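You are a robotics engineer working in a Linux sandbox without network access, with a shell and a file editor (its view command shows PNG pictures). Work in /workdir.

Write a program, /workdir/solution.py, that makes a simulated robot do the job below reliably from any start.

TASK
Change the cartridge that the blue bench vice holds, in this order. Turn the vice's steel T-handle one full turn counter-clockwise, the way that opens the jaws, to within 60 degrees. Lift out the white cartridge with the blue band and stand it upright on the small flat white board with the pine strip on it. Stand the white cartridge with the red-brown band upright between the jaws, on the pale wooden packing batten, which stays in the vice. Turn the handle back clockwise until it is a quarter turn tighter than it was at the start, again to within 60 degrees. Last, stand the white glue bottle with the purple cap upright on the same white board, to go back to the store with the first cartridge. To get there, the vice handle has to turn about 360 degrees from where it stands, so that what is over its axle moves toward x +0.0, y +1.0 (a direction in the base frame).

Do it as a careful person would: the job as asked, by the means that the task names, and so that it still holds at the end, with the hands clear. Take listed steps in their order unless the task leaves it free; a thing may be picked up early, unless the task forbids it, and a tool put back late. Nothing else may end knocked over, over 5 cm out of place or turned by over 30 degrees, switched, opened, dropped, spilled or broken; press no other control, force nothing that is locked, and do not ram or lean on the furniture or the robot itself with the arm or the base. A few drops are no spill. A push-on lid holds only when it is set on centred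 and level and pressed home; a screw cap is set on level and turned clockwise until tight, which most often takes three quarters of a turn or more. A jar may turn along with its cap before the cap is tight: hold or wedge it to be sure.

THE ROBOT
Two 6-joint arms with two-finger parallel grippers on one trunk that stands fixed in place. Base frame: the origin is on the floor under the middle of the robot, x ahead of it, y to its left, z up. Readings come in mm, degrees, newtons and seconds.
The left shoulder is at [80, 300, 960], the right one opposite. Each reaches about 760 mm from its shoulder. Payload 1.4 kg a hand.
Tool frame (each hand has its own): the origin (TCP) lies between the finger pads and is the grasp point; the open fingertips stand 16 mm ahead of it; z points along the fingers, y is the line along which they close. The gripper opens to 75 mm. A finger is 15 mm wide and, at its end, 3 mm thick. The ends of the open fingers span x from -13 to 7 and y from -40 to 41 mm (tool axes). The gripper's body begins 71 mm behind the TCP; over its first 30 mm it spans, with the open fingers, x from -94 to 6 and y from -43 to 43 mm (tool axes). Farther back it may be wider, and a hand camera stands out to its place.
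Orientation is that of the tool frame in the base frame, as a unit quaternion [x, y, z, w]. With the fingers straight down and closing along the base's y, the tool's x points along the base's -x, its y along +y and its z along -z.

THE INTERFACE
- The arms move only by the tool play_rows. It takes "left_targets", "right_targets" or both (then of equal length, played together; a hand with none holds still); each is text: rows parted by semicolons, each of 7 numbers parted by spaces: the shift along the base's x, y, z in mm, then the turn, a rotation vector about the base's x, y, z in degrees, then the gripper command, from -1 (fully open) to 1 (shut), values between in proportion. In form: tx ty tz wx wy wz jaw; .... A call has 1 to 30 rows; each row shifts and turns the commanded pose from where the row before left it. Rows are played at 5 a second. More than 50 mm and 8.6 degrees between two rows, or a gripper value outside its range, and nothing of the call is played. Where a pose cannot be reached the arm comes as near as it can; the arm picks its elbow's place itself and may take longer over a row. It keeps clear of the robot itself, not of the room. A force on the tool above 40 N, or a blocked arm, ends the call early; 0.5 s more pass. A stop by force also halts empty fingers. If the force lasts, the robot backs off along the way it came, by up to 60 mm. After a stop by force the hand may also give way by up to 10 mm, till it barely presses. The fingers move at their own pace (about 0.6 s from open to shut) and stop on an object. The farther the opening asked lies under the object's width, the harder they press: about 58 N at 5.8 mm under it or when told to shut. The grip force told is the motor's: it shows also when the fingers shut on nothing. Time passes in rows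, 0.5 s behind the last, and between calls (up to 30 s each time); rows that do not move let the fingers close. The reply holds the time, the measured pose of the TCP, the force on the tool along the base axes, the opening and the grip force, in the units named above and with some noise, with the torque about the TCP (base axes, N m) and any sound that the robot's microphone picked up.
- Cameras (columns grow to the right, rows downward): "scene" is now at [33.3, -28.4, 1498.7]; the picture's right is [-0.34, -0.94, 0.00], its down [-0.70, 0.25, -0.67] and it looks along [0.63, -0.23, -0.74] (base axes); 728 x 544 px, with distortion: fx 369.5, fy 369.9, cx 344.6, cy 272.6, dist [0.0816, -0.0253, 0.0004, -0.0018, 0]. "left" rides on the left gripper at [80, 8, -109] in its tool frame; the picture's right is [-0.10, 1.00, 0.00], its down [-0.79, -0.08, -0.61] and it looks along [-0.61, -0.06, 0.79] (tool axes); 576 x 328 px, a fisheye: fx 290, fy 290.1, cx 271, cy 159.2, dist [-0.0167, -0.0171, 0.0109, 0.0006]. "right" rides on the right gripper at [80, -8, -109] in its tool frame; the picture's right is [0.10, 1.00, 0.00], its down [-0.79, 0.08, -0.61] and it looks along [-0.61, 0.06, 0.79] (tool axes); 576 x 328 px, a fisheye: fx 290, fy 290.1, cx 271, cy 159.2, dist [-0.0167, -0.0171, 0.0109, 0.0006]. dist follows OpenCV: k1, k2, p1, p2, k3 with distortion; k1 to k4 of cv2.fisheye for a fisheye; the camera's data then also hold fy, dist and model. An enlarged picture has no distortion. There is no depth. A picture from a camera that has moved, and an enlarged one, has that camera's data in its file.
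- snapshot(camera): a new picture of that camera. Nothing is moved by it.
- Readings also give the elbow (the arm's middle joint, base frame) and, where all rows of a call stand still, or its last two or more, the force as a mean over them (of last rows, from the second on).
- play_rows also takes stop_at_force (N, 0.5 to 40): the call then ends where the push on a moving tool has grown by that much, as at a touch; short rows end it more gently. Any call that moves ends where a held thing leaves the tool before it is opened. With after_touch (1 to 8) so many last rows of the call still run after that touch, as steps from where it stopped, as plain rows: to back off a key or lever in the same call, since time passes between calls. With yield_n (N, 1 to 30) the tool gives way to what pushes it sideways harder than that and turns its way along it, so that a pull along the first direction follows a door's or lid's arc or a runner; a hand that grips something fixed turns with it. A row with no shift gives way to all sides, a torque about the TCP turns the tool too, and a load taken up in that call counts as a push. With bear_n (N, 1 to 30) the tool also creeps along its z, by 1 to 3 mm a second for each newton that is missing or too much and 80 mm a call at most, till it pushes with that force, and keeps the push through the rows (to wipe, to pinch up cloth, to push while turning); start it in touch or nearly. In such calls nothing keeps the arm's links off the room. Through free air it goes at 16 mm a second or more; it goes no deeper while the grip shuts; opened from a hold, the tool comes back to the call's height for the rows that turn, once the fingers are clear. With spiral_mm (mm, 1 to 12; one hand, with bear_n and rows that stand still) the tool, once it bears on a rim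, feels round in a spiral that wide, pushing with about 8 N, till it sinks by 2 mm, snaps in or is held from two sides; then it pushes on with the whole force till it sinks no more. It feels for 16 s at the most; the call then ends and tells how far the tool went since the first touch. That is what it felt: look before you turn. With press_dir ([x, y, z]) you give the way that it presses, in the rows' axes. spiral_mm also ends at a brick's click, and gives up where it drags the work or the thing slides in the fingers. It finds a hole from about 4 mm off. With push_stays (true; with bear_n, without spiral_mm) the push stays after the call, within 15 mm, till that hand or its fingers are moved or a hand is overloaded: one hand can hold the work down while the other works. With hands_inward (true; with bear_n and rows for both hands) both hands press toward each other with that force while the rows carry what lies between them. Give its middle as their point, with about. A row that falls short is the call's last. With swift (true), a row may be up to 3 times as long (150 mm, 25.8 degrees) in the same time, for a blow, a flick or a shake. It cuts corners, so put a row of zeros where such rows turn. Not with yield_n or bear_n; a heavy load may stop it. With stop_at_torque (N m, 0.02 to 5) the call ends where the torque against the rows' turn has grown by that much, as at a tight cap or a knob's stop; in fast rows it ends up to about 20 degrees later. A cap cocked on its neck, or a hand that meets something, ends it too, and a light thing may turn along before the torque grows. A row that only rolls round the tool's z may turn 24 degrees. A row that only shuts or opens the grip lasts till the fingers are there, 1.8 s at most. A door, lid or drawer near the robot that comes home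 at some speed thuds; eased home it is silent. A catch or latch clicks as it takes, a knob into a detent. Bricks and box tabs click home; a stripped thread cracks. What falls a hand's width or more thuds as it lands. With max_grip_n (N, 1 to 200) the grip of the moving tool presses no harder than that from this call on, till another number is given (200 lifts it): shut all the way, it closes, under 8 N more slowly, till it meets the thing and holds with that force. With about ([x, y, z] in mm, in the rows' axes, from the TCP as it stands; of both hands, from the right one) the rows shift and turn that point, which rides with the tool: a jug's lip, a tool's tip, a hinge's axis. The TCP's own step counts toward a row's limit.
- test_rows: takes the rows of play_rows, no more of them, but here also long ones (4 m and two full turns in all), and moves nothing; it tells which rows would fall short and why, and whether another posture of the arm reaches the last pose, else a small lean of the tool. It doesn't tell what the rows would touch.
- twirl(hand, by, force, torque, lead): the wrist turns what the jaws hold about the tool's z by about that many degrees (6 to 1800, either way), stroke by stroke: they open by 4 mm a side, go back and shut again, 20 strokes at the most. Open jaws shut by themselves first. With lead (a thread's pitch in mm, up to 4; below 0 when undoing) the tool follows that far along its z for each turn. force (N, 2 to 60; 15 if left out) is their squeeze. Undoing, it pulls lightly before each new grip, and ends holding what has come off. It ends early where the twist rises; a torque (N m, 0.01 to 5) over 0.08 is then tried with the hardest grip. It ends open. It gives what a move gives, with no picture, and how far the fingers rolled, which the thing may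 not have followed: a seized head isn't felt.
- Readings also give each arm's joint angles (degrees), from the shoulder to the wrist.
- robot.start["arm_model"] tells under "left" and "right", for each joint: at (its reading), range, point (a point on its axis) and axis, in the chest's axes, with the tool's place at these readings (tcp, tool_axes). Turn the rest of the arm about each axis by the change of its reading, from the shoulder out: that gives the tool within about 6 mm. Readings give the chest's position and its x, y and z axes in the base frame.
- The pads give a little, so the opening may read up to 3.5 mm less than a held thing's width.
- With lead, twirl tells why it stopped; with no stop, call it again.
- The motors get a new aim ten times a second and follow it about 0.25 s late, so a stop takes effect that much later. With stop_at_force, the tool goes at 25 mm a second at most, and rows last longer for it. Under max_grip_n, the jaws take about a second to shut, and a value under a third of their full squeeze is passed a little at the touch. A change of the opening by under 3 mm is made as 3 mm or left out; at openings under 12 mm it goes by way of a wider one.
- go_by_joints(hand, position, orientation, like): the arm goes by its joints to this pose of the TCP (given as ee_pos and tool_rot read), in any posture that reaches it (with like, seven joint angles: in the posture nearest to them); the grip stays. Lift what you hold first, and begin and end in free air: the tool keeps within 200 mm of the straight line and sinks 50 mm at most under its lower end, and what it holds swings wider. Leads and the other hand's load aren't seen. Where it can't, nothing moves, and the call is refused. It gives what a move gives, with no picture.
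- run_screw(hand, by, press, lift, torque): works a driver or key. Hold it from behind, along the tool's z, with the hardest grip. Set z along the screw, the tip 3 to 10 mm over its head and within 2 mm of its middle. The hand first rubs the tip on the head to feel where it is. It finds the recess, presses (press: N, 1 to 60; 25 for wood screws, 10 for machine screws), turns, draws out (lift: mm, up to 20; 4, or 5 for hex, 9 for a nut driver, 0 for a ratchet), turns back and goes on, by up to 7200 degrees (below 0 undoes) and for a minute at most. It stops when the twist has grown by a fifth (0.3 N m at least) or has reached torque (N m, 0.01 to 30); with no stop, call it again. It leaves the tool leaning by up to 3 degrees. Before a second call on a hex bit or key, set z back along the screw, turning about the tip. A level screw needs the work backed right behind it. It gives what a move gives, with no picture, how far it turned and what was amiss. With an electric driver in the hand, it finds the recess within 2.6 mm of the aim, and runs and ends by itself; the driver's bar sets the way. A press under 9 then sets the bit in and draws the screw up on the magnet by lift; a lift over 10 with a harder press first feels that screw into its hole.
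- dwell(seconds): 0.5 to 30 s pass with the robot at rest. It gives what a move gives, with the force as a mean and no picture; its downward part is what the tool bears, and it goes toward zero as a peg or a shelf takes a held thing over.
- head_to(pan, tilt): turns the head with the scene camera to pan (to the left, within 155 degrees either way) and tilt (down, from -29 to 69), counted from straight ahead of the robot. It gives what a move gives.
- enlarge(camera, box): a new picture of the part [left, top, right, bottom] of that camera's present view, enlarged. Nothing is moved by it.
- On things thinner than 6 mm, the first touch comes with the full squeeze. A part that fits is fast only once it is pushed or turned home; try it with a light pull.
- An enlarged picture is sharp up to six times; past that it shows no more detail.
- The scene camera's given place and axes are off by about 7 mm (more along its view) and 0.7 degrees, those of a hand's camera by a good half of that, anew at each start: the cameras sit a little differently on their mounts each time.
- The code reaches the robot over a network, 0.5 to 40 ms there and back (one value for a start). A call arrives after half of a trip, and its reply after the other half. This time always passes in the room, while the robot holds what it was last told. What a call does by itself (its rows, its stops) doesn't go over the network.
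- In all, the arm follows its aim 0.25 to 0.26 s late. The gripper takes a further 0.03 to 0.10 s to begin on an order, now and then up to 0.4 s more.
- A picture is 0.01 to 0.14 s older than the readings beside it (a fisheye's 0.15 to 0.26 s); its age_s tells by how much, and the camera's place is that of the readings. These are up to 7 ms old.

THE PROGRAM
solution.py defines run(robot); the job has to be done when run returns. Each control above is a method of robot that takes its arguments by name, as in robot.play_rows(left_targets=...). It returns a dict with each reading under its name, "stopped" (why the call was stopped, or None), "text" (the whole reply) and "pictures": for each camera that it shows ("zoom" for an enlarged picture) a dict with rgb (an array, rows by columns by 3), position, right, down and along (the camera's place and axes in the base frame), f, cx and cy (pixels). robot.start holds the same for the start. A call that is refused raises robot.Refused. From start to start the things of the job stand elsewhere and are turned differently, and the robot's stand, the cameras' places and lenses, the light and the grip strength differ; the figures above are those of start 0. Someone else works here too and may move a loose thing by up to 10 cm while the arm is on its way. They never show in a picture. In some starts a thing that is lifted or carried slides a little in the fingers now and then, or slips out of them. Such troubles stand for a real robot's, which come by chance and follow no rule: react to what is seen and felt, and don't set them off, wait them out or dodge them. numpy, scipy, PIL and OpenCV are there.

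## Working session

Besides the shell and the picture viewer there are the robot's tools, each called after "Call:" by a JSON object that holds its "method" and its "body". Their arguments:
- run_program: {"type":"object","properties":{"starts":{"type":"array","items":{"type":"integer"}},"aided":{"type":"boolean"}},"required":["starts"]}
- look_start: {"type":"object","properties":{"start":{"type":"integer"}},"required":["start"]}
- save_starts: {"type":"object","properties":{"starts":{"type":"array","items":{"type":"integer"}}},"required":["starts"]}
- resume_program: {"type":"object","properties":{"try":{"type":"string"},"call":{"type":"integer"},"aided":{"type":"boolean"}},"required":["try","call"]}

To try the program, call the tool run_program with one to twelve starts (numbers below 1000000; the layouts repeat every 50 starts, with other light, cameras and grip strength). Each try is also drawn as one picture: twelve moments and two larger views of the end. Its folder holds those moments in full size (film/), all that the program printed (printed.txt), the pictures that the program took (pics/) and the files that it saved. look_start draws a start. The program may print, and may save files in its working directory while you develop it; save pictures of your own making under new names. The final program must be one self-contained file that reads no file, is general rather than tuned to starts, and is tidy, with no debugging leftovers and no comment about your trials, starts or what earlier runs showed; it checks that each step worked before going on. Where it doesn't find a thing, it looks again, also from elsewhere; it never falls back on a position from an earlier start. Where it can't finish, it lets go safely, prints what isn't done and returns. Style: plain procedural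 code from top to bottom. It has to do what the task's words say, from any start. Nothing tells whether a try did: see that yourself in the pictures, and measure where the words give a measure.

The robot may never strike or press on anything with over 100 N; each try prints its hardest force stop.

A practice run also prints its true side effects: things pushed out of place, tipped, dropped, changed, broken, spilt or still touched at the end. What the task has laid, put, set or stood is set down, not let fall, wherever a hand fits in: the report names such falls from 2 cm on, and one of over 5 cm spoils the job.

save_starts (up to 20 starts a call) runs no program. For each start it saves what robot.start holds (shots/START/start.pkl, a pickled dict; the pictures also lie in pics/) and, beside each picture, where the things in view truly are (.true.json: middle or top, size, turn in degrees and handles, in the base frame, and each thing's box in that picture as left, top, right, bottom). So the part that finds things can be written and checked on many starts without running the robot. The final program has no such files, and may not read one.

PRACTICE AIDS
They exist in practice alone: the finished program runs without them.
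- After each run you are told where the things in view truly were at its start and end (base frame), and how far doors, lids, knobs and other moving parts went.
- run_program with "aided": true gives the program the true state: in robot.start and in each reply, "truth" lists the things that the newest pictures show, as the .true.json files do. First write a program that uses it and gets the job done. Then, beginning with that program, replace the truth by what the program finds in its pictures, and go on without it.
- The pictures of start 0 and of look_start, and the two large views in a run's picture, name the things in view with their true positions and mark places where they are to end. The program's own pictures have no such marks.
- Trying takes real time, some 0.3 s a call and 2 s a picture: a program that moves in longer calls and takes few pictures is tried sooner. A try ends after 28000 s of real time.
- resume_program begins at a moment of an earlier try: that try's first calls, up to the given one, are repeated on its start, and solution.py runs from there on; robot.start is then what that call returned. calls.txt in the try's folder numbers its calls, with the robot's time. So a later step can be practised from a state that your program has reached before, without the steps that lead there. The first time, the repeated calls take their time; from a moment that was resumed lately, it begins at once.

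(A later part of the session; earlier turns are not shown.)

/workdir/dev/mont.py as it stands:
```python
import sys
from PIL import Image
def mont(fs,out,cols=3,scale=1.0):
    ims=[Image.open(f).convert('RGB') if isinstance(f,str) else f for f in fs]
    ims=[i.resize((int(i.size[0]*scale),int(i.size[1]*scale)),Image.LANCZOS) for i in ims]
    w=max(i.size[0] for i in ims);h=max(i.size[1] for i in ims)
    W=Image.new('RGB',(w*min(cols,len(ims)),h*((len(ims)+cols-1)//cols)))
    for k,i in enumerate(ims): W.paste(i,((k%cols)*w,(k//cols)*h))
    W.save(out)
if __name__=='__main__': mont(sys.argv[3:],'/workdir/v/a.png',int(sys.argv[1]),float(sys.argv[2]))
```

```bash
cd /workdir; cat parts/50_grip.py parts/60_fit.py parts/62_models.py
```

```text
# ---------------------------------------------------------------- choosing grips
# A hold is the foot of a thing in the tool frame and the orientation of the tool that, at yaw 0, keeps the thing upright.

BACK_OFF = 85.0
BOARD_SPOTS = (-105.0, -55.0, 0.0, 55.0, 105.0)


def planned_hold(name, pitch):
    rot = aim(0.0, pitch)
    return LOOSE[name]["pinch"] - LOOSE[name]["grip"] * rot.T @ UP, rot


def holding_pose(hold, foot, yaw):
    """Tool pose that has a held thing stand upright at a place; foot and yaw may be stacks."""
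    rot = turn(2, yaw) @ hold[1]
    return foot - rot @ hold[0], rot


def way_out(yaw, slope):
    """The step by which the open fingers leave a thing."""
    return -BACK_OFF * aim(yaw, slope)[..., 2]


def best_stance(hand, hold, feet, blockers, wanted_yaw, askew_cost):
    """(merit, yaw, slope of the way out) for a hand that comes to a thing at feet[0] and moves it through the other feet.

    It costs merit to point across the wanted yaw, or to carry with the arm almost stretched."""
    direct, pitch = heading(feet[0] - arm_base(hand)), round(np.degrees(np.arcsin(-hold[1][2, 2])))
    yaws = direct + np.arange(-75.0, 76.0, 7.5)
    held = np.array([solve_joints(hand, *holding_pose(hold, foot, yaws)) for foot in feet])
    best, in_reach = (-np.inf, direct, pitch), joint_room(held).min(0) > 0
    if not in_reach.any():
        return best
    yaws, held = yaws[in_reach], held[:, in_reach]
    room = clearance(hand, held.reshape(-1, 6), blockers, 60.0).reshape(len(feet), -1).min(0)
    merit = np.minimum(room, 4 * joint_room(held).min(0))
    cost = askew_cost * np.minimum(np.abs(wrap(yaws - wanted_yaw, 180)) / 45, 1) ** 2 + 0.06 * np.abs(yaws - direct)
    cost += 0.5 * np.maximum(62 - held[..., 2].min(0), 0)
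    tcp, rot = holding_pose(hold, feet[0], yaws)
    for slope in {0, pitch, pitch + 25}:
        out = np.array([solve_joints(hand, tcp + share * way_out(yaws, slope), rot) for share in (0, 0.33, 0.67, 1)])
        room = clearance(hand, out.reshape(-1, 6), blockers, FULL_OPENING).reshape(4, -1).min(0)
        total = np.minimum(np.minimum(merit, room), 4 * joint_room(out).min(0))
        total = np.where(total > 4, np.minimum(total, 35 + 0.1 * total) - cost - 0.08 * abs(slope - pitch), -np.inf)
        best = max(best, (total.max(), yaws[total.argmax()], slope))
    return best


def goal_feet(job, name, spot):
    """The way of a thing's foot from where it is to stand out into the free air.

    The spot is a distance along the board, or for the red cartridge the end of the vice's slot by which it comes in."""
    if name == "red":
        frame, slide = job["vice"], BATTEN_TOP + 17
        way = [(-1, 12 * spot, BATTEN_TOP), (-2, 12 * spot, slide), (-2, 80 * spot, slide), (-2, 108 * spot, slide),
               (-4, 128 * spot, slide), (-4, 128 * spot, BENCH_TOP + 40)]
    else:
        frame, across = job["board"], -68 if name == "bottle" else -62
        way = [(across, spot, BOARD_TOP), (across, spot, BOARD_TOP + 45)]
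    return frame[0] + np.array(way) @ frame[1].T


def lift_feet(foot):
    return np.array([foot, [*foot[:2], max(foot[2] + 30, BENCH_TOP + 35)]])


def put_stance(job, hand, name, hold, feet, offset=np.zeros(3)):
    """The best stance in which to set a thing down, its merit capped by the room between it and the other things."""
    others = [rod for other, foot in job["foot"].items() if other != name for rod in thing_rods(other, foot)]
    free = min([distance_to(rod, feet + 50 * UP).min() - LOOSE[name]["radius"] for rod in others] + [99])
    if free < 10:
        return -np.inf, 0.0, 0.0
    merit, yaw, slope = best_stance(hand, hold, feet + offset, obstacles(job, hand, (name,), offset),
                                    heading(job["board"][1][:, 1]), 5.0 * (name == "bottle"))
    return min(merit, free), yaw, slope


def spots_for(name):
    return (1, -1) if name == "red" else BOARD_SPOTS


def grip_options(job, name):
    """Ways to move a thing from where it stands to its goal, the best first."""
    options = []
    for hand in SIDE:
        blockers = obstacles(job, hand, (name,))
        for pitch in LOOSE[name]["pitches"]:
            hold = planned_hold(name, pitch)
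            take = best_stance(hand, hold, lift_feet(job["foot"][name]), blockers, job["bottle yaw"], 18.0 * (name == "bottle"))
            for spot in spots_for(name) if np.isfinite(take[0]) else ():
                put = put_stance(job, hand, name, hold, goal_feet(job, name, spot))[0]
                merit = min(take[0], put) + 0.1 * (take[0] + put) - 0.1 * abs(pitch - 20)
                if np.isfinite(merit):
                    options.append(dict(merit=merit, hand=hand, pitch=pitch, yaw=take[1], slope=take[2], spot=spot))
    return sorted(options, key=lambda option: -option["merit"])


def choose_option(job, name, failed):
    """The best way to move a thing, if possible unlike those that failed.

    The blue cartridge goes where it leaves the later steps room."""
    options, best, tried = grip_options(job, name), (-np.inf, None), set()
    options = [option for option in options if (option["hand"], option["pitch"]) not in failed] or options
    for option in options:
        if option["spot"] in tried or option["merit"] <= best[0]:
            continue
        tried.add(option["spot"])
        merit, later = option["merit"], {**job, "foot": dict(job["foot"])}
        later["foot"][name] = goal_feet(job, name, option["spot"])[0]
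        for following in ("red", "bottle") if name == "blue" else ():
            if following in job["foot"]:
                merit = min(merit, 8 + max([next_one["merit"] for next_one in grip_options(later, following)] + [-60]))
                later["foot"][following] = goal_feet(job, "red", 1)[0]
        best = max(best, (merit, option), key=lambda pair: pair[0])
    if best[1] is None:
        raise Trouble(f"no hand can take the {TITLE[name]} to its place")
    return best[1]


def carry_route(hand, name, hold, start, goal, blockers):
    """Legs of joint vectors that carry an upright thing; start and goal are (x, y, z of its foot, yaw)."""
    size = LOOSE[name]
    load = [(*(hold[0] + z * hold[1].T @ UP), size["radius"] + 2)
            for z in np.arange(size["radius"] - 3, size["height"] - 15, 30.0)]

    def to_joints(states):
        return solve_joints(hand, *holding_pose(hold, states[:, :3], states[:, 3]))

    def room(states):
        q = to_joints(states)
        return np.minimum(clearance(hand, q, blockers, size["widths"][1], load), 8 * joint_room(q))

    step = np.array([10.0, 10.0, 7.0, 3.0])
    rng = np.random.default_rng(2)
    goal = np.append(goal[:3], start[3] + wrap(goal[3] - start[3]))
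    for margin, spread in ((28.0, 1.0), (18.0, 1.6), (10.0, 2.4)):
        samples = start + rng.uniform(-0.1, 1.1, (400, 1)) * (goal - start)
        samples += rng.normal(size=(400, 4)) * rng.uniform(0.2, spread, (400, 1)) * [90, 90, 0, 20]
        samples[:, 2] = BENCH_TOP + 45 + rng.exponential(30 * spread ** 2, 400)
        corners = find_route(start, goal, samples, step, room, margin)
        if corners is not None:
            return [to_joints(blend(a, b, step)) for a, b in zip(corners, corners[1:])]
    return None

# ---------------------------------------------------------------- fitting outlines to pictures
# A model is a list of convex solids, each (corners, colour). Its outline is moved till it lies on edges of the
# picture that have the expected change of colour. A solid whose colour is None only hides what lies behind it.

WHITE, STEEL, BLACK, PINE, GREY = (200, 200, 200), (130, 128, 125), (30, 30, 32), (190, 150, 95), (130, 125, 118)
VICE_BLUE, BAND_BLUE, BAND_RED, PURPLE = (60, 74, 100), (30, 105, 165), (160, 62, 32), (95, 50, 140)


def project(picture, points):
    (x, y, z), k = np.moveaxis((points - picture["position"]) @ picture["axes"], -1, 0), picture["dist"]
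    if picture.get("model") == "fisheye":
        off_axis = np.sqrt(x * x + y * y + 1e-9)
        angle = np.arctan2(off_axis, z)
        t2 = angle * angle
        scale = angle * (1 + t2 * (k[0] + t2 * (k[1] + t2 * (k[2] + t2 * k[3])))) / off_axis
        a, b = x * scale, y * scale
    else:
        a, b = x / np.maximum(z, 1), y / np.maximum(z, 1)
        r2 = np.minimum(a * a + b * b, 2.5)
        scale = 1 + r2 * (k[0] + r2 * (k[1] + r2 * k[4])) + 2 * k[2] * b + 2 * k[3] * a
        a, b = a * scale + k[3] * r2, b * scale + k[2] * r2
    return np.stack([picture["f"] * a + picture["cx"], picture.get("fy", picture["f"]) * b + picture["cy"]], -1)


def on_level(picture, pixel, height):
    """The point at a height that the scene camera shows at a pixel."""
    lens = np.array([[picture["f"], 0, picture["cx"]], [0, picture.get("fy", picture["f"]), picture["cy"]], [0, 0, 1.0]])
    ray = picture["axes"] @ np.append(cv2.undistortPoints(np.array([[pixel]], float), lens, picture["dist"]), 1)
    return picture["position"] + ray * (height - picture["position"][2]) / min(ray[2], -0.01)


def tones(rgb):
    """Brightness, blue against red and green against both, on scales that a colour cast only shifts."""
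    r, g, b = np.moveaxis(np.log(np.asarray(rgb, np.float32) + 14), -1, 0)
    return np.stack([0.2 * (r + g + b), b - r, 1.5 * g - 0.75 * (r + b)], -1)


def slab(low, high, bevel=0.0):
    signs = np.indices((2, 2, 2)).reshape(3, -1).T * 2 - 1
    middle, half = np.add(high, low) / 2, np.subtract(high, low) / 2
    return np.vstack([middle + signs * (half - cut) for cut in (bevel * (1 - np.eye(3)) if bevel else [0.0])])


def lathe(*profile):
    """Corners of a round solid about the z axis from pairs of height and radius."""
    around = turn(2, np.arange(0.0, 360.0, 22.5))[:, :, 0]
    return np.vstack([radius * around + height * UP for height, radius in profile])


def hiding(model):
    return [(corners, None) for corners, _ in model]


def placed(model, origin, rot=np.eye(3)):
    return [(origin + corners @ rot.T, colour) for corners, colour in model]


def first_hit(eye, points, solids):
    """Number of the solid that the ray from the eye through each point meets first, or -1."""
    rays, depths = unit(points - eye), np.full((len(solids) + 1, len(points)), 1e5)
    for number, (corners, _) in enumerate(solids):
        look = unit(corners.mean(0) - eye)
        near = rays @ look > (unit(corners - eye) @ look).min()
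        if near.any():
            planes = ConvexHull(corners).equations
            slope = planes[:, :3] @ rays[near].T + 1e-9
            depth = -(planes[:, :3] @ eye + planes[:, 3])[:, None] / slope
            enters, leaves = np.where(slope < 0, depth, 0).max(0), np.where(slope > 0, depth, np.inf).min(0)
            depths[number + 1, near] = np.where(enters < leaves, enters, 1e5)
    return depths.argmin(0) - 1


def outline(picture, model, scenery, count):
    """Points on the model's visible outline, as weights of its corners, with their normals in the picture and
    the change of tones to be expected there (zero where any change will do)."""
    eye, corners = picture["position"], np.vstack([solid[0] for solid in model])
    pieces, first = [], 0
    for number, (own, colour) in enumerate(model):
        look = unit(own.mean(0) - eye)
        across = unit(np.cross(look, [0.3, 0.5, 0.8]))
        flat = (own - eye) @ np.array([across, np.cross(look, across)]).T / np.maximum((own - eye) @ look, 5)[:, None]
        rim = first + cv2.convexHull(np.float32(1000 * flat), returnPoints=False).ravel()
        pieces += [(a, b, number) for a, b in zip(rim, np.roll(rim, -1)) if colour]
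        first += len(own)
    a, b, owner = np.array(pieces).T
    ends = np.cumsum(np.linalg.norm(np.cross(unit(corners[a] - eye), unit(corners[b] - eye)), axis=1))
    at = np.interp((np.arange(4 * count) + 0.5) / (4 * count) * ends[-1], np.append(0, ends), np.arange(len(ends) + 1))
    a, b, owner, share = a[at.astype(int)], b[at.astype(int)], owner[at.astype(int)], (at % 1)[:, None]
    points = (1 - share) * corners[a] + share * corners[b]
    outward = unit(np.cross(corners[b] - corners[a], points - eye))
    pixels, solids = project(picture, points), model + scenery
    inside, outside = first_hit(eye, points - 0.7 * outward, solids), first_hit(eye, points + 1.5 * outward, solids)
    colours = [colour for _, colour in solids] + [GREY]
    known, shades = np.array([colour is not None for colour in colours]), tones([colour or GREY for colour in colours])
    expected = shades[inside] - shades[outside]
    seen = (inside == owner) & known[outside] & (expected.any(1) | (outside >= len(model)))
    seen &= np.all((pixels > 3) & (pixels < np.array(picture["rgb"].shape[1::-1]) - 4), 1)
    keep = np.flatnonzero(seen)[np.linspace(0, seen.sum() - 1, min(seen.sum(), count)).astype(int)]
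    index = np.arange(len(corners))
    weights = (1 - share[keep]) * (index == a[keep, None]) + share[keep] * (index == b[keep, None])
    normals = unit(project(picture, points + outward) - pixels)
    expected = unit(expected) * (np.linalg.norm(expected, axis=1, keepdims=True) > 0.2)
    return weights, normals[keep], expected[keep]


def edge_match(image, blur, pixels, normals, expected):
    """How well the image of tones fits the outline at pixels (point, place, 2), from about -1 to 1."""
    nx, ny = np.float32(normals.T[..., None])
    signed = strength = texture = 0
    for tone, wanted in zip(cv2.split(cv2.GaussianBlur(image, (0, 0), blur)), np.float32(expected.T[..., None])):
        gx, gy = (cv2.remap(cv2.Sobel(tone, cv2.CV_32F, *order, scale=blur / 8), np.float32(pixels), None, cv2.INTER_LINEAR)
                  for order in ((1, 0), (0, 1)))
        across = gx * nx + gy * ny
        signed, strength, texture = signed - across * wanted, strength + across ** 2, texture + (gy * nx - gx * ny) ** 2
    unsigned = np.sqrt(strength) * np.float32(np.where(expected.any(1), 0.25, 1))[:, None]
    match = np.maximum(signed, unsigned) - 0.7 * np.sqrt(texture)
    return match / (np.abs(match) + 0.035)


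def fit(picture, build, start, spread, scenery=(), blurs=(5.0, 2.5, 1.2)):
    """The parameters near start for which the model build(parameters) matches best, and how well (0 to 1).

    The scenery is solids that stay where they are."""
    rng, image = np.random.default_rng(3), tones(picture["rgb"])
    start, spread = np.array(start, float), np.array(spread, float)
    herd, best, quality = rng.normal(size=(4000, len(start))), np.zeros(len(start)), 0.0
    for blur in blurs:
        weights, normals, expected = outline(picture, build(start + best * spread), list(scenery), int(300 / blur ** 0.5))
        if len(weights) < 20:
            return start, 0.0
        pixels = np.array([project(picture, weights @ np.vstack([solid[0] for solid in build(start + step * spread)]))
                           for step in best + np.vstack([0 * best, 0.05 * np.eye(len(best))])])
        cell, centre = 0.5 * blur, best
        motion = np.float32((pixels[1:] - pixels[0]) / 0.05 / cell).reshape(len(best), -1)
        reach = int(np.clip(np.percentile(np.abs((herd[:300] - centre) @ motion), 98) + 4, 8, 30))
        window = cell * (np.indices((2 * reach + 1,) * 2).reshape(2, -1).T - reach)
        table = edge_match(image, blur, pixels[0][:, None] + window, normals, expected)
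        for _ in range(7):
            cells = np.clip(np.float32(herd - centre) @ motion + reach + 0.5, 0, 2 * reach).astype(np.int32)
            match = table.take(cells[:, ::2] * (2 * reach + 1) + cells[:, 1::2] + len(window) * np.arange(len(table))).mean(1)
            order = np.argsort(0.003 * np.sum(herd ** 2, 1) - match)
            elite, quality = herd[order[:60]], match[order[0]]
            best, (one, two, three) = elite[0], elite[rng.integers(len(elite), size=(3, 1200))]
            herd = np.vstack([elite, one + rng.uniform(0.1, 0.8, (len(one), 1)) * (two - three)
                              + rng.normal(size=one.shape) * 0.2 * (elite.std(0) + 0.03 * blur)])
    return start + best * spread, float(quality)

# ---------------------------------------------------------------- what the things look like

def vice_model(angle):
    """The vice in its own frame, with the handle at an angle; the last four solids are the handle's bar and knobs."""
    along_screw, along_bar = turn(1, 90.0).T, turn(0, -angle).T
    bar, knob = lathe((13, 5.5), (77.5, 5.5)), lathe((77.5, 5.5), (80.5, 10.5), (85, 10.5), (90.5, 5))
    handle = [(lathe((-12.5, 15), (12.5, 15)) @ along_screw, STEEL), (lathe((12.5, 7), (132.5, 7)) @ along_screw, BLACK)]
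    handle += [((corners * [1, 1, side]) @ along_bar, STEEL) for side in (1, -1) for corners in (bar, knob)]
    jaw = [(slab((-53.5, -89.5, 760), (-32.5, 89.5, 860), 3), VICE_BLUE), (slab((-32.5, -90, 793), (-23, 90, 860)), PINE)]
    jaw += [(lathe((-104, 7.5), (-53.5, 7.5)) @ along_screw + [0, 65.5 * side, 785.5], STEEL) for side in (1, -1)]
    fixed = [(slab((24.5, -89.5, 790), (38.5, 89.5, 860)), VICE_BLUE), (slab((-22, -130, 793), (23, 130, BATTEN_TOP)), PINE),
             (slab((-115.5, -84.5, 755.5), (-97.5, 84.5, 805.5), 3), VICE_BLUE)]
    return fixed + placed(jaw + placed(handle, HUB), np.array([-SCREW_LEAD * angle / 360, 0, 0]))


def board_model():
    return [(slab((-100, -150, BENCH_TOP), (100, 150, BOARD_TOP)), WHITE),
            (slab((-22, -110, BOARD_TOP), (22, 110, BOARD_TOP + 18)), PINE)]


def thing_model(name):
    """A loose thing with its foot at the origin; the bottle's long side lies along x."""
    if name == "bottle":
        ring = lathe((0, 1))
        body = [np.sign(ring) * np.abs(ring) ** 0.6 * [a, b, 0] + z * UP
                for z, a, b in ((0, 30.5, 19), (4.5, 32.5, 20.5), (95, 32.5, 20.5), (108, 25, 16.5))]
        return [(np.vstack(body + [lathe((131, 12))]), WHITE), (lathe((131.5, 14.5), (147, 14.5)), PURPLE),
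                (lathe((147, 7.5), (175, 3)), PURPLE)]
    band = BAND_BLUE if name == "blue" else BAND_RED
    return [(lathe((0, 24.3), (146.5, 24.3)), WHITE), (lathe((146.5, 24.3), (204.2, 24.3)), band),
            (lathe((204.2, 24.3), (215, 24.3), (221.2, 8)), WHITE), (lathe((221.2, 7.8), (235, 7.8)), WHITE)]


def finger_model(width):
    """The fingers in the tool frame."""
    tip, middle, root = slab((-8, 0.3, 16), (5, 2.2, 16)), slab((-28, 0.3, -15), (6, 8.6, -15)), slab((-63, 0.3, -52), (6.5, 24.5, -52))
    return [((np.vstack(sections) + [0, width / 2, 0]) * [1, side, 1], BLACK)
            for side in (1, -1) for sections in ((tip, middle), (middle, root))]


def palm_model(front):
    return [(slab((-94, -80, -100), (14, 80, front)), None)]


def arm_model(hand, q):
    """The arm up to the gripper's body, as solids that hide things."""
    centres, radii, links = arm_balls(hand, q, 0.0)
    groups = [links == 0, links == 1, links == 2]
    groups += [np.isin(np.arange(len(links)), [k for k, ball in enumerate(ARM_BALLS) if ball[0] == 3 and side * ball[1] > 0])
               for side in (1, -1)]
    ball = slab((-1, -1, -1), (1, 1, 1), 0.6)
    return [((centres[0, group, None] + radii[group, None, None] * ball).reshape(-1, 3), None) for group in groups]
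```

```bash
cd /workdir; cat parts/64_look.py parts/70_handle.py; cat dev/dbg.py; ls runs/012_start7 runs/012_start7/pics | head -150; sed -n 225,262p runs/012_start7/calls.txt | cut -c1-200
```

```text
# ---------------------------------------------------------------- looking
# Places are kept as the scene camera sees them. A hand's camera tells how its own readings differ from that:
# an error is the shift (mm) and the turn (degrees) by which things seem displaced to the hand.

HEAD = np.array([30.0, 0.0, 1495.0])
GOOD_FIT, FAIR_FIT = 0.42, 0.34
CLOSE_BLURS, HAND_BLURS = (8.0, 4.0, 2.0, 1.2), (6.0, 3.0, 1.5, 1.0)
# The band or cap that marks each thing: its colour in a picture and its height over the foot.
MARKS = {"blue": ((26, 52, 76), 175.0), "red": ((86, 35, 17), 175.0), "bottle": ((60, 37, 69), 145.0)}


def picture_in(reply, camera, shift):
    picture = dict(reply["pictures"][camera])
    picture["axes"] = np.array([picture["right"], picture["down"], picture["along"]]).T
    picture["position"] = picture["position"] + shift
    picture["dist"] = np.array(picture.get("dist", np.zeros(5)))
    return picture


def face(job, point):
    ray = point - HEAD
    act(job, "head_to", pan=float(heading(ray)), tilt=float(min(np.degrees(np.arctan2(-ray[2], np.hypot(*ray[:2]))), 68)))


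def overviews(job):
    """Wide pictures of the work place: first straight at it, then from farther round to either side."""
    for pan in (0.0, 35.0, -35.0):
        face(job, turn(2, pan) @ job["middle"])
        yield picture_in(act(job, "snapshot", camera="scene"), "scene", job["mount"]["scene"])


def close_up(job, point, half_width):
    face(job, point)
    lens = job["robot"].start["pictures"]["scene"]
    half = min(half_width / np.linalg.norm(point - HEAD) * lens["f"], 300) * np.array([1, 0.75])
    box = [int(x) for side in (-1, 1) for x in (lens["cx"], lens["cy"]) + side * half]
    return picture_in(act(job, "enlarge", camera="scene", box=box), "zoom", job["mount"]["scene"])


def known_things(job, without):
    solids = [(slab(*STAND), BLACK)]
    if "vice" in job:
        solids += placed([(slab((45, -350, 800), (700, 700, 825)), PINE)], *job["vice"])
        solids += [] if without == "vice" else placed(vice_model(job["handle"]), *job["vice"])
    if "board" in job and without != "board":
        solids += placed(board_model(), *job["board"])
    for name, foot in job["foot"].items():
        solids += [] if name == without else placed(thing_model(name), foot, turn(2, job["bottle yaw"]))
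    return solids


def own_hand(job, hand):
    return placed(hiding(finger_model(opening(job, hand))) + palm_model(-62), *pose(job, hand))


def scenery(job, without):
    """What the scene camera sees around a thing."""
    return known_things(job, without) + [solid for hand in SIDE for solid in arm_model(hand, joints(job, hand))]


def best_fit(picture, build, seeds, spread, around, blurs):
    return max((fit(picture, build, seed, spread, around, blurs) for seed in seeds), key=lambda result: result[1])


def frame_at(p):
    return np.array([p[0], p[1], 0.0]), turn(2, p[2])


def has_colour(rgb, colour, strength):
    """Which pixels have a colour's hue, with at least a share of its strength."""
    wanted = tones(colour)[1:]
    along, across = np.moveaxis(tones(rgb)[..., 1:] @ unit(np.array([wanted, wanted[::-1] * [1, -1]])).T, -1, 0)
    return (along > strength * np.linalg.norm(wanted)) & (np.abs(across) < 0.21)


def shows_mark(picture, name, model, around):
    """Whether the picture has a thing's band or cap where the fitted model shows it."""
    corners = model[1][0]
    points = np.vstack([corners.mean(0) + share * (corners - corners.mean(0)) for share in (0.3, 0.5, 0.7)])
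    columns, rows = np.round(project(picture, points)).astype(int).T
    seen = (first_hit(picture["position"], points, model + around) == 1) & (columns >= 0) & (rows >= 0)
    seen &= (rows < picture["rgb"].shape[0]) & (columns < picture["rgb"].shape[1])
    return seen.sum() > 5 and has_colour(picture["rgb"][rows[seen], columns[seen]], MARKS[name][0], 0.45).mean() > 0.4


def likely_feet(job, picture, name):
    """Places within reach where patches of a thing's colour would have it stand, the largest patch first."""
    colour, height = MARKS[name]
    patches = cv2.morphologyEx(np.uint8(has_colour(cv2.GaussianBlur(picture["rgb"], (3, 3), 0.6), colour, 0.7)),
                               cv2.MORPH_CLOSE, np.ones((3, 3)))
    _, _, stats, centres = cv2.connectedComponentsWithStats(patches)
    feet = []
    for area, centre in sorted(zip(stats[1:, cv2.CC_STAT_AREA], centres[1:]), key=lambda patch: -patch[0])[:30]:
        batten, board, bench = (on_level(picture, centre, level + height) - height * UP
                                for level in (BATTEN_TOP, BOARD_TOP, BENCH_TOP))
        if "vice" not in job or lies_within(job["vice"], batten, (30, 130)):
            foot = batten
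        else:
            foot = board if "board" in job and lies_within(job["board"], board, (100, 150)) else bench
        if area >= 8 and foot[0] > 100 and np.hypot(*foot[:2]) < 1000 and all(np.linalg.norm(foot - f) > 30 for f in feet):
            feet.append(foot)
    return feet[:5]


def stands_at(job, name, foot):
    """Looks closely for a thing near a place, and notes where it stands if it is there."""
    picture, around = close_up(job, foot + 110 * UP, 190), scenery(job, name)

    def build(p):
        return placed(thing_model(name), foot + [p[0], p[1], 0], turn(2, p[2]))

    seeds = [(0, 0, yaw) for yaw in ((0, 45, 90, 135) if name == "bottle" else (0,))]
    p, quality = best_fit(picture, build, seeds, (10, 10, 15), around, CLOSE_BLURS)
    note('stands', name, foot, p, quality, shows_mark(picture, name, build(p), around)) #DEBUG
    if quality < FAIR_FIT or not shows_mark(picture, name, build(p), around):
        return False
    job["foot"][name] = foot + [p[0], p[1], 0]
    if name == "bottle":
        job["bottle yaw"] = p[2]
    return True


def see_thing(job, name):
    """Finds a standing thing, first where it was last; tells whether it did."""
    last = job["foot"].pop(name, None)
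    if last is not None and stands_at(job, name, last):
        return True
    return any(stands_at(job, name, foot) for picture in overviews(job) for foot in likely_feet(job, picture, name))


def find_vice(job):
    """Finds the vice round the cartridge that it holds, and the scene camera's true height by it."""
    if not see_thing(job, "blue"):
        raise Trouble("the vice with the blue-band cartridge isn't in sight")
    foot = job["foot"]["blue"]
    picture, around = close_up(job, foot - 70 * unit(foot * [1, 1, 0]), 280), hiding(scenery(job, "vice"))

    def build(p):
        return placed(vice_model(0.0)[:-4], p[:3], turn(2, p[3]))

    seeds = [(foot[0], foot[1], 0, heading(foot) + yaw) for yaw in range(-80, 81, 20)]
    p = best_fit(picture, build, seeds, (16, 16, 7, 8), around, CLOSE_BLURS[:3])[0]
    p, quality = fit(picture, build, p, (6, 6, 7, 2), around, CLOSE_BLURS)
    note('vice', p, quality) #DEBUG
    if quality < GOOD_FIT:
        raise Trouble("the vice can't be made out")
    job["mount"]["scene"] = job["mount"]["scene"] - p[2] * UP
    job["vice"], job["handle"] = frame_at(p[[0, 1, 3]]), 0.0
    job["middle"] = job["vice"][0] + job["vice"][1] @ [100, 200, 900]
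    see_handle(job)
    job["handle at first"] = job["handle"]


def see_handle(job):
    """Reads the handle's angle; of its two like ends, the one nearer to the reckoned angle counts."""
    (origin, rot), near = job["vice"], job["handle"]
    picture, around = close_up(job, origin + rot @ [-110, 0, 790], 200), scenery(job, "vice")
    body = placed(vice_model(near)[:-4], origin, rot)
    shift = fit(picture, lambda p: placed(body, p), (0, 0, 0), (3, 3, 3), around, CLOSE_BLURS[1:])[0]
    seeds = [(*shift, near + angle) for angle in range(-90, 90, 15)]
    p, quality = best_fit(picture, lambda p: placed(vice_model(p[3])[-4:], origin + p[:3], rot), seeds, (1.5, 1.5, 1.5, 6),
                          around + placed(body, shift), (2.5, 1.2))
    note('handle', near, p, quality) #DEBUG
    if quality > FAIR_FIT:
        job["handle"] += wrap(p[3] - near, 180)


def board_lies_at(job, guess):
    picture = close_up(job, np.array([guess[0], guess[1], BOARD_TOP]), 260)
    p, quality = fit(picture, lambda p: placed(board_model(), *frame_at(p)), guess, (10, 10, 3), scenery(job, "board"), CLOSE_BLURS)
    note('board', guess, p, quality) #DEBUG
    if quality >= GOOD_FIT:
        facing = heading(job["vice"][1][:, 0])
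        job["board"] = frame_at((p[0], p[1], facing + wrap(p[2] - facing, 180)))
    return quality >= GOOD_FIT


def see_board(job):
    """Finds the board, first where it was last, then anywhere on the bench near the vice; tells whether it did."""
    if "board" in job and board_lies_at(job, (*job["board"][0][:2], heading(job["board"][1][:, 0]))):
        return True
    origin, rot = job["vice"]
    for picture in overviews(job):
        for yaws in ((0,), (-35, 35, 90)):
            seeds = [(*(origin + rot @ [190, along, 0])[:2], heading(rot[:, 0]) + yaw)
                     for along in range(-80, 400, 100) for yaw in yaws]
            guess = best_fit(picture, lambda p: placed(board_model(), *frame_at(p)), seeds, (40, 40, 10),
                             scenery(job, "board"), (4.0, 2.0, 1.0))[0]
            if board_lies_at(job, guess):
                return True
    return False


def board_has_moved(job):
    """Looks at the board past the arm; tells whether it now lies elsewhere."""
    before = job["board"]
    see_board(job)
    moved = np.abs(before[0] - job["board"][0] + 100 * (before[1] - job["board"][1]).T).max() > 10
    if not moved:
        job["board"] = before
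    return moved


def survey(job):
    if not see_board(job):
        raise Trouble("the white board isn't in sight")
    for name in LOOSE:
        see_thing(job, name)


def see_mount(job, hand):
    """How far the hand's camera sits from its given place, in the tool frame, by where it shows the fingers."""
    picture, (tcp, rot) = picture_in(job["reading"], hand, np.zeros(3)), pose(job, hand)
    fingers = finger_model(opening(job, hand))
    p, quality = fit(picture, lambda p: placed(fingers, tcp + rot @ p, rot), (0, 0, 0), (3, 3, 3),
                     placed(palm_model(-47), tcp, rot), (4.0, 2.0, 1.0))
    return -p if quality > FAIR_FIT else np.zeros(3)


def see_by_hand(job, hand, name, build, error, doubt):
    """Fits the model build(angle) for a small angle along with the hand's error, as far from the given one as doubt allows.

    Returns the error and the angle, or None where the picture doesn't show the thing."""
    reply = act(job, "snapshot", camera=hand)
    tcp, rot = pose(job, hand)
    picture = picture_in(reply, hand, rot @ job["mount"][hand])

    def displaced(model, p):
        return placed(placed(model, p[:3] - tcp), tcp, spin(p[3:6]))

    def whole(p):
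        return displaced(build(p[6]), p)

    around = own_hand(job, hand) + displaced(known_things(job, name), error)
    p, quality = fit(picture, whole, (*error, 0), (*doubt * np.repeat([11, 3], 3), 5), around, HAND_BLURS)
    note('hand', hand, name, p, quality, name in MARKS and shows_mark(picture, name, whole(p), around)) #DEBUG
    if quality < FAIR_FIT or name in MARKS and not shows_mark(picture, name, whole(p), around):
        return None
    return p[:6], p[6]


def see_held(job, hand, name, foot, offset):
    """How far a hand's readings put a held thing's foot from where the scene camera shows it; the old offset if it doesn't."""
    picture = close_up(job, foot - offset + 40 * UP, 200)
    around = known_things(job, name) + placed(arm_model(hand, joints(job, hand)) + own_hand(job, hand), -offset)
    p, quality = fit(picture, lambda p: placed(thing_model(name), foot - p[:3], spin([p[3], p[4], 0])),
                     (*offset, 0, 0), (8, 8, 8, 2, 2), around, CLOSE_BLURS)
    note('held', hand, name, offset, p, quality) #DEBUG
    return p[:3] if quality >= GOOD_FIT else offset

# ---------------------------------------------------------------- the handle
# The fingers pinch one knob from both sides of the bar's plane, so that it turns in them like a crank pin.

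KNOB_PINCH = np.array([-7.0, 0.0, -4.0])
KNOB_OPENING, KNOB_BACK_OFF = 50.0, 65.0
ANGLE_STEP, MOST_CRANK_FORCE = 5.0, 24.0
AXIAL_PUSHES = (0.0, 3.0, 6.0)  # N along the screw, to send the soft joints past the robot's own stand


def crank_joints(hand, frame, angles, rot, back_off=0.0):
    return solve_joints(hand, knob_at(frame, angles) - rot @ (KNOB_PINCH + back_off * UP), rot)


def crank_force(frame, angles, force, axial):
    return force * unit(knob_at(frame, angles + 1) - knob_at(frame, angles - 1)) + axial * frame[1][:, 0]


def sent_room(hand, q, force):
    """Room from the robot's own body and the joints' ends in the pose to which the arm is sent to exert a force."""
    led = q + joint_lead(hand, q, KNOB_PINCH, force)
    return np.minimum(clearance(hand, led, [], 22.0), 25 + 2.5 * joint_room(led))


def stroke_room(job, hand, rot, angles):
    """Least room that the hand has on a stroke from each of the knob angles to each later one."""
    offset, force = job["handle error"][hand][:3], np.sign(angles[1] - angles[0]) * (job["crank force"] + 3)
    vice = (job["vice"][0] + offset, job["vice"][1])
    hub, screw = vice[0] + vice[1] @ HUB, vice[1][:, 0]
    blockers = obstacles(job, hand, ("handle",), offset) + [("rod", hub - 4 * screw, hub + 4 * screw, 17.0),
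                                                            ("rod", hub, hub + 100 * screw, 8.0),
                                                            ("rod", hub, knob_at(vice, angles + 180)[:, None], 10.0)]
    q, away = crank_joints(hand, vice, angles, rot), crank_joints(hand, vice, angles, rot, KNOB_BACK_OFF)
    sent = np.max([sent_room(hand, q, crank_force(vice, angles, force, axial)) for axial in AXIAL_PUSHES], 0)
    turning = np.min([clearance(hand, q, blockers, 22.0), 2.5 * joint_room(q), sent + 4], 0)
    leaving = np.min([clearance(hand, q, blockers, KNOB_OPENING) + 4, clearance(hand, away, blockers, KNOB_OPENING),
                      4 * joint_room(away) + 6], 0)
    later = np.triu(np.ones((len(angles), len(angles)), bool))
    return np.minimum(np.minimum.accumulate(np.where(later, turning, np.inf), 1), np.minimum.outer(leaving, leaving))


def plan_stroke(job, remaining, shunned):
    """Hand, lean, orientation, start and end angle of the first of the roomiest strokes that make up the remaining turn.

    Shunned are hands and leans that have just failed."""
    sign, half_turn = np.sign(remaining), int(180 / ANGLE_STEP)
    count = max(int(round(abs(remaining) / ANGLE_STEP)), 1)
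    first = sign * (sign * job["handle"] % ANGLE_STEP - 180)
    angles = first + sign * np.arange(0, 360, ANGLE_STEP)
    phase = int(round(sign * (job["handle"] - first) / ANGLE_STEP))
    stances = [(hand, lean, aim(heading(job["vice"][1][:, 0]) + facing, 90.0 + lean))
               for hand in SIDE for facing in (-90, 90) for lean in range(-72, 73, 8)]
    stances = [stance for stance in stances if joint_room(crank_joints(stance[0], job["vice"], angles, stance[2])).max() > 4]
    rooms = np.array([stroke_room(job, hand, rot, angles) for hand, _, rot in stances]).reshape(-1, len(angles), len(angles))
    costs = np.where(rooms > -2, 60 + 0.6 * np.maximum(28 - rooms, 0) ** 2, np.inf)
    costs += np.reshape([0.4 * abs(lean) + 100 * ((hand, lean) in shunned) for hand, lean, _ in stances], (-1, 1, 1))
    cheapest = costs.min(0, initial=np.inf)
    to_go, best = np.zeros(count + 1), None
    for done in range(count - 1, -1, -1):
        to_go[done], best = min((cheapest[a, b] + to_go[done + b - a], (a, b))
                                for a in range((phase + done) % half_turn, len(angles), half_turn)
                                for b in range(a + 1, min(len(angles), a + count - done + 1)))
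    if np.isinf(to_go[0]):
        raise Trouble("no hand can follow the handle round")
    return *stances[costs[:, best[0], best[1]].argmin()], angles[best[0]], angles[best[1]]


def crank(job, hand, start, end):
    """Carries the pinched knob round from one angle toward another, with as much force as that takes."""
    sign = np.sign(end - start)
    tcp, rot = pose(job, hand)
    frame = (job["vice"][0] + tcp + rot @ KNOB_PINCH - knob_at(job["vice"], start), job["vice"][1])

    def send(begin, goal, force):
        leg = crank_joints(hand, frame, np.linspace(begin, goal, 8), rot)
        forces = [crank_force(frame, goal, sign * force, axial) for axial in AXIAL_PUSHES]
        roomy = max(forces, key=lambda pushed: min(sent_room(hand, leg[-1], pushed)[0], 18))
        return "out of reach" if np.isnan(leg).any() else follow(job, hand, [leg], (14.0, 3.0), roomy)

    job["push"][hand] = (KNOB_PINCH, np.zeros(3))
    sent, now, force, enough, stalls, stopped = start, start, 0.8 * job["crank force"], [], 0, None
    while sign * (end - now) > 4 and stalls < 2 and not stopped:
        goal = now + sign * min(24.0 if enough else 12.0, abs(end - now))
        stopped = send(sent, goal, force)
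        if opening(job, hand) < 8:
            stopped = "the knob has slipped out"
            break
        tcp, held = pose(job, hand)
        arm = (tcp + held @ KNOB_PINCH - frame[0]) @ frame[1] - HUB
        reached = goal + wrap(np.degrees(np.arctan2(arm[1], arm[2])) - goal)
        most = min(np.median(enough) + 14, MOST_CRANK_FORCE) if enough else MOST_CRANK_FORCE
        if sign * (reached - now) > 8:
            enough.append(force)
        stalls = stalls + 1 if sign * (reached - now) < 3 and force >= most else 0
        lead = joint_lead(hand, joints(job, hand), KNOB_PINCH, crank_force(frame, goal, 1.0, 0.0))
        mm_per_newton = 1000 * np.radians(lead) @ (lead * JOINT_SPRING)
        force = np.clip(force + 0.8 * sign * np.radians(goal - reached) * KNOB_RADIUS / mm_per_newton, 0, most)
        job["handle"] += reached - now
        sent, now = goal, reached
        note('   crank',round(goal),round(reached,1),'f',round(force,1),'r',round(np.hypot(arm[1],arm[2]),1),'u',round(arm[0],1),job["push"][hand][1]@frame[1][:,0]) #DEBUG
    if stopped:
        job["push"][hand] = (KNOB_PINCH, np.zeros(3))
    else:
        send(sent, now, 0.0)
    job["crank force"] = np.median(enough) if enough else job["crank force"]
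    return not stopped and not stalls


def pinch_pose(job, angle, rot, error, back_off):
    """The pose by a hand's readings in which it pinches a knob, or stands back from that."""
    knob = knob_at(job["vice"], angle) - SCREW_LEAD * job["handle"] / 360 * job["vice"][1][:, 0]
    rot = spin(error[3:]) @ rot
    return knob + error[:3] - rot @ (KNOB_PINCH + back_off * UP), rot


def stroke(job, hand, rot, start, end):
    """Pinches the knob at one angle and cranks it to another; tells whether that went smoothly."""
    error, thought, smooth = job["handle error"][hand], job["handle"], False
    job["jaw"][hand], job["offset"][hand] = KNOB_OPENING, error[:3]
    ready = pinch_pose(job, start, rot, error, KNOB_BACK_OFF)
    if joint_room(solve_joints(hand, *ready)) < 0:
        ready = pinch_pose(job, start, rot, error * [1, 1, 1, 0, 0, 0], KNOB_BACK_OFF)
    travel(job, hand, solve_joints(hand, *ready), obstacles(job, hand, offset=error[:3]))
    settle_at(job, hand, *ready, 5.0)
    seen = see_by_hand(job, hand, "vice", lambda angle: placed(vice_model(thought + angle), *job["vice"]), error, 1.0)
    if seen is None:
        return False
    error, correction = seen[0], np.clip(seen[1], -8, 8)
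    job["handle error"][hand], job["offset"][hand] = error, error[:3]
    job["handle"], start = thought + correction, start + correction
    move_to(job, hand, *pinch_pose(job, start, rot, error, 0.7 * KNOB_BACK_OFF))
    if not move_to(job, hand, *pinch_pose(job, start, rot, error, 0.0)):
        settle_at(job, hand, *pinch_pose(job, start, rot, error, 0.0), 3.0)
        if 14 < set_jaws(job, hand, 0.0) < 24:
            note('  pinched', opening(job, hand), joints(job, hand)) #DEBUG
            smooth = crank(job, hand, start, end + correction * (abs(end - start) < 15))
        set_jaws(job, hand, KNOB_OPENING)
    tcp, rot = pose(job, hand)
    move_to(job, hand, tcp - KNOB_BACK_OFF * rot[:, 2], rot, force=np.zeros(3))
    return smooth


def turn_handle(job, by):
    """Turns the handle till it is seen at an angle from its start, counted the way that opens the jaws."""
    target, busy, shunned = job["handle at first"] + by, None, []
    for _ in range(40):
        before = job["handle"]
        there = abs(target - before) < (20 if len(shunned) < 2 else 45)
        if there and busy is None:
            return
        if len(shunned) > 4:
            break
        if not there:
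            hand, lean, rot, start, end = plan_stroke(job, target - before, shunned)
            if busy not in (None, hand):
                park(job, busy)
            busy = hand
            note('stroke', hand, lean, start, end, before) #DEBUG
            if stroke(job, hand, rot, start, end):
                shunned = []
                continue
        park(job, busy)
        busy = None
        see_handle(job)
        if not there:
            shunned = shunned + [(hand, lean)] if abs(job["handle"] - before) < 15 else []
    raise Trouble("the handle doesn't get to its angle")

import pickle,time
LOG=[];NOTES=[]
np.set_printoptions(precision=1,suppress=True,linewidth=200)
def fmt(x):
    if isinstance(x,(float,np.floating)): return '%.2f'%x
    if isinstance(x,tuple) and len(x) and all(isinstance(y,(int,float,np.floating)) for y in x): return str(np.array(x,float))
    return str(x)
def note(*a):
    NOTES.append((len(LOG),a))
    with open('notes.txt','a') as f: f.write('%d '%len(LOG)+' '.join(fmt(x) for x in a)+'\n')
_act=act
def act(job,control,**k):
    r=_act(job,control,**k)
    state={a:(dict(b) if isinstance(b,dict) else b) for a,b in job.items() if a not in('robot','reading')}
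    LOG.append((control,k,{a:b for a,b in r.items() if a!='pictures'},None,state))
    if r.get('stopped'): note('STOP',r['stopped'])
    if r.get('sound') or 'thud' in r.get('text',''): note('SOUND',[l for l in r['text'].split('\n') if 'sound' in l.lower() or 'thud' in l])
    return r
_run=run
def run(robot):
    t0=time.process_time()
    try: _run(robot)
    finally:
        note('cpu',time.process_time()-t0);pickle.dump(LOG,open('log.pkl','wb'));pickle.dump(NOTES,open('notes.pkl','wb'))
runs/012_start7:
calls.txt
film
film.png
log.pkl
notes.pkl
notes.txt
pics
printed.txt
solution.py

runs/012_start7/pics:
000_left.json
000_left.png
000_right.json
000_right.png
000_scene.json
000_scene.png
008_scene.json
008_scene.png
010_zoom.json
010_zoom.png
012_zoom.json
012_zoom.png
015_zoom.json
015_zoom.png
017_scene.json
017_scene.png
019_zoom.json
019_zoom.png
021_zoom.json
021_zoom.png
024_scene.json
024_scene.png
026_zoom.json
026_zoom.png
028_scene.json
028_scene.png
030_zoom.json
030_zoom.png
034_right.json
034_right.png
050_right.json
050_right.png
071_right.json
071_right.png
090_zoom.json
090_zoom.png
092_zoom.json
092_zoom.png
094_zoom.json
094_zoom.png
097_zoom.json
097_zoom.png
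099_zoom.json
099_zoom.png
102_right.json
102_right.png
105_right.json
105_right.png
114_right.json
114_right.png
117_zoom.json
117_zoom.png
119_zoom.json
119_zoom.png
130_zoom.json
130_zoom.png
132_zoom.json
132_zoom.png
134_zoom.json
134_zoom.png
136_zoom.json
136_zoom.png
138_zoom.json
138_zoom.png
140_zoom.json
140_zoom.png
143_zoom.json
143_zoom.png
145_zoom.json
145_zoom.png
148_right.json
148_right.png
151_right.json
151_right.png
160_right.json
160_right.png
162_zoom.json
162_zoom.png
180_zoom.json
180_zoom.png
183_zoom.json
183_zoom.png
185_zoom.json
185_zoom.png
187_zoom.json
187_zoom.png
189_right.json
189_right.png
206_right.json
206_right.png
225_right.json
225_right.png
245_zoom.json
245_zoom.png
247_zoom.json
247_zoom.png
249_zoom.json
249_zoom.png
251_zoom.json
251_zoom.png
254_zoom.json
254_zoom.png
258_right.json
258_right.png
261_right.json
261_right.png
268_right.json
268_right.png
270_zoom.json
270_zoom.png
272_zoom.json
272_zoom.png
284_zoom.json
284_zoom.png
286_zoom.json
286_zoom.png
288_zoom.json
288_zoom.png
291_zoom.json
291_zoom.png
293_scene.json
293_scene.png
295_scene.json
295_scene.png
297_scene.json
297_scene.png
225 349.6 s play_rows
226 349.6 s snapshot
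227 351.4 s play_rows
228 352.7 s play_rows
229 355.1 s play_rows
230 356.3 s play_rows
231 359.6 s play_rows
232 360.7 s play_rows
233 360.7 s snapshot
234 361.9 s head_to
235 361.9 s enlarge
236 363.3 s head_to
237 363.4 s enlarge
238 365.4 s play_rows
239 366.5 s play_rows
240 367.6 s play_rows
241 369.5 s play_rows
242 371.5 s play_rows
243 373.4 s play_rows
244 374.7 s play_rows
245 376.4 s play_rows
246 384.0 s play_rows
247 385.0 s head_to
248 385.0 s enlarge
249 386.5 s head_to
250 386.5 s enlarge
251 387.9 s head_to
252 387.9 s enlarge
253 389.4 s head_to
254 389.4 s enlarge
255 391.8 s head_to
256 391.9 s snapshot
257 393.4 s head_to
258 393.4 s snapshot
259 395.3 s head_to
260 395.3 s snapshot
```

View /workdir/runs/012_start7/film.png

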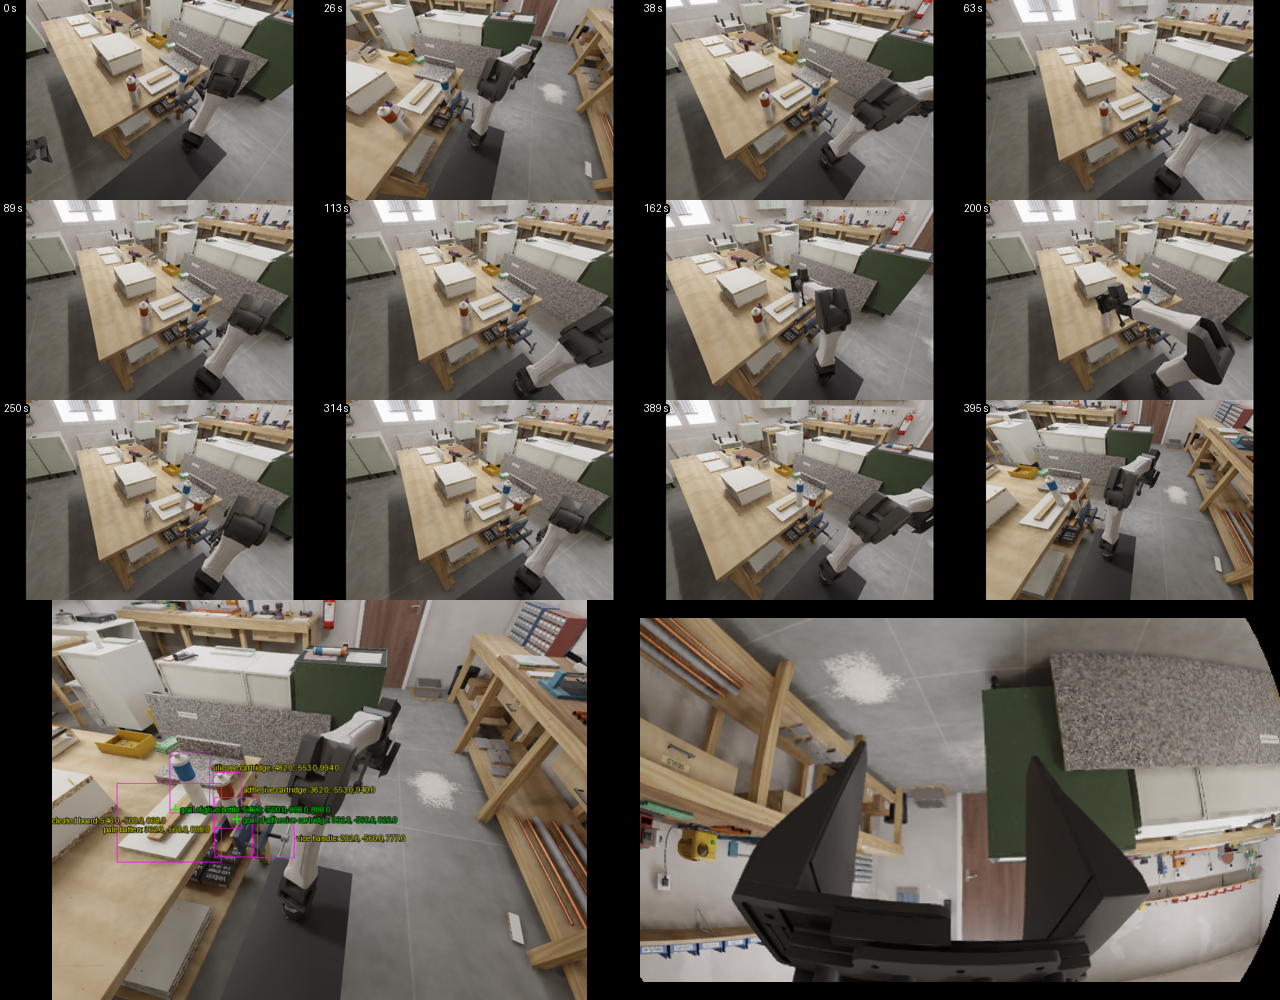

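```bash
cd /workdir; P=runs/012_start7/pics; python3 dev/mont.py 3 1.0 $P/254_zoom.png $P/258_right.png $P/261_right.png $P/268_right.png $P/270_zoom.png $P/272_zoom.png; ls runs/012_start7/film
```

```text
00_0s.png
01_26s.png
02_38s.png
03_63s.png
04_89s.png
05_113s.png
06_162s.png
07_200s.png
08_250s.png
09_314s.png
10_389s.png
11_395s.png
```

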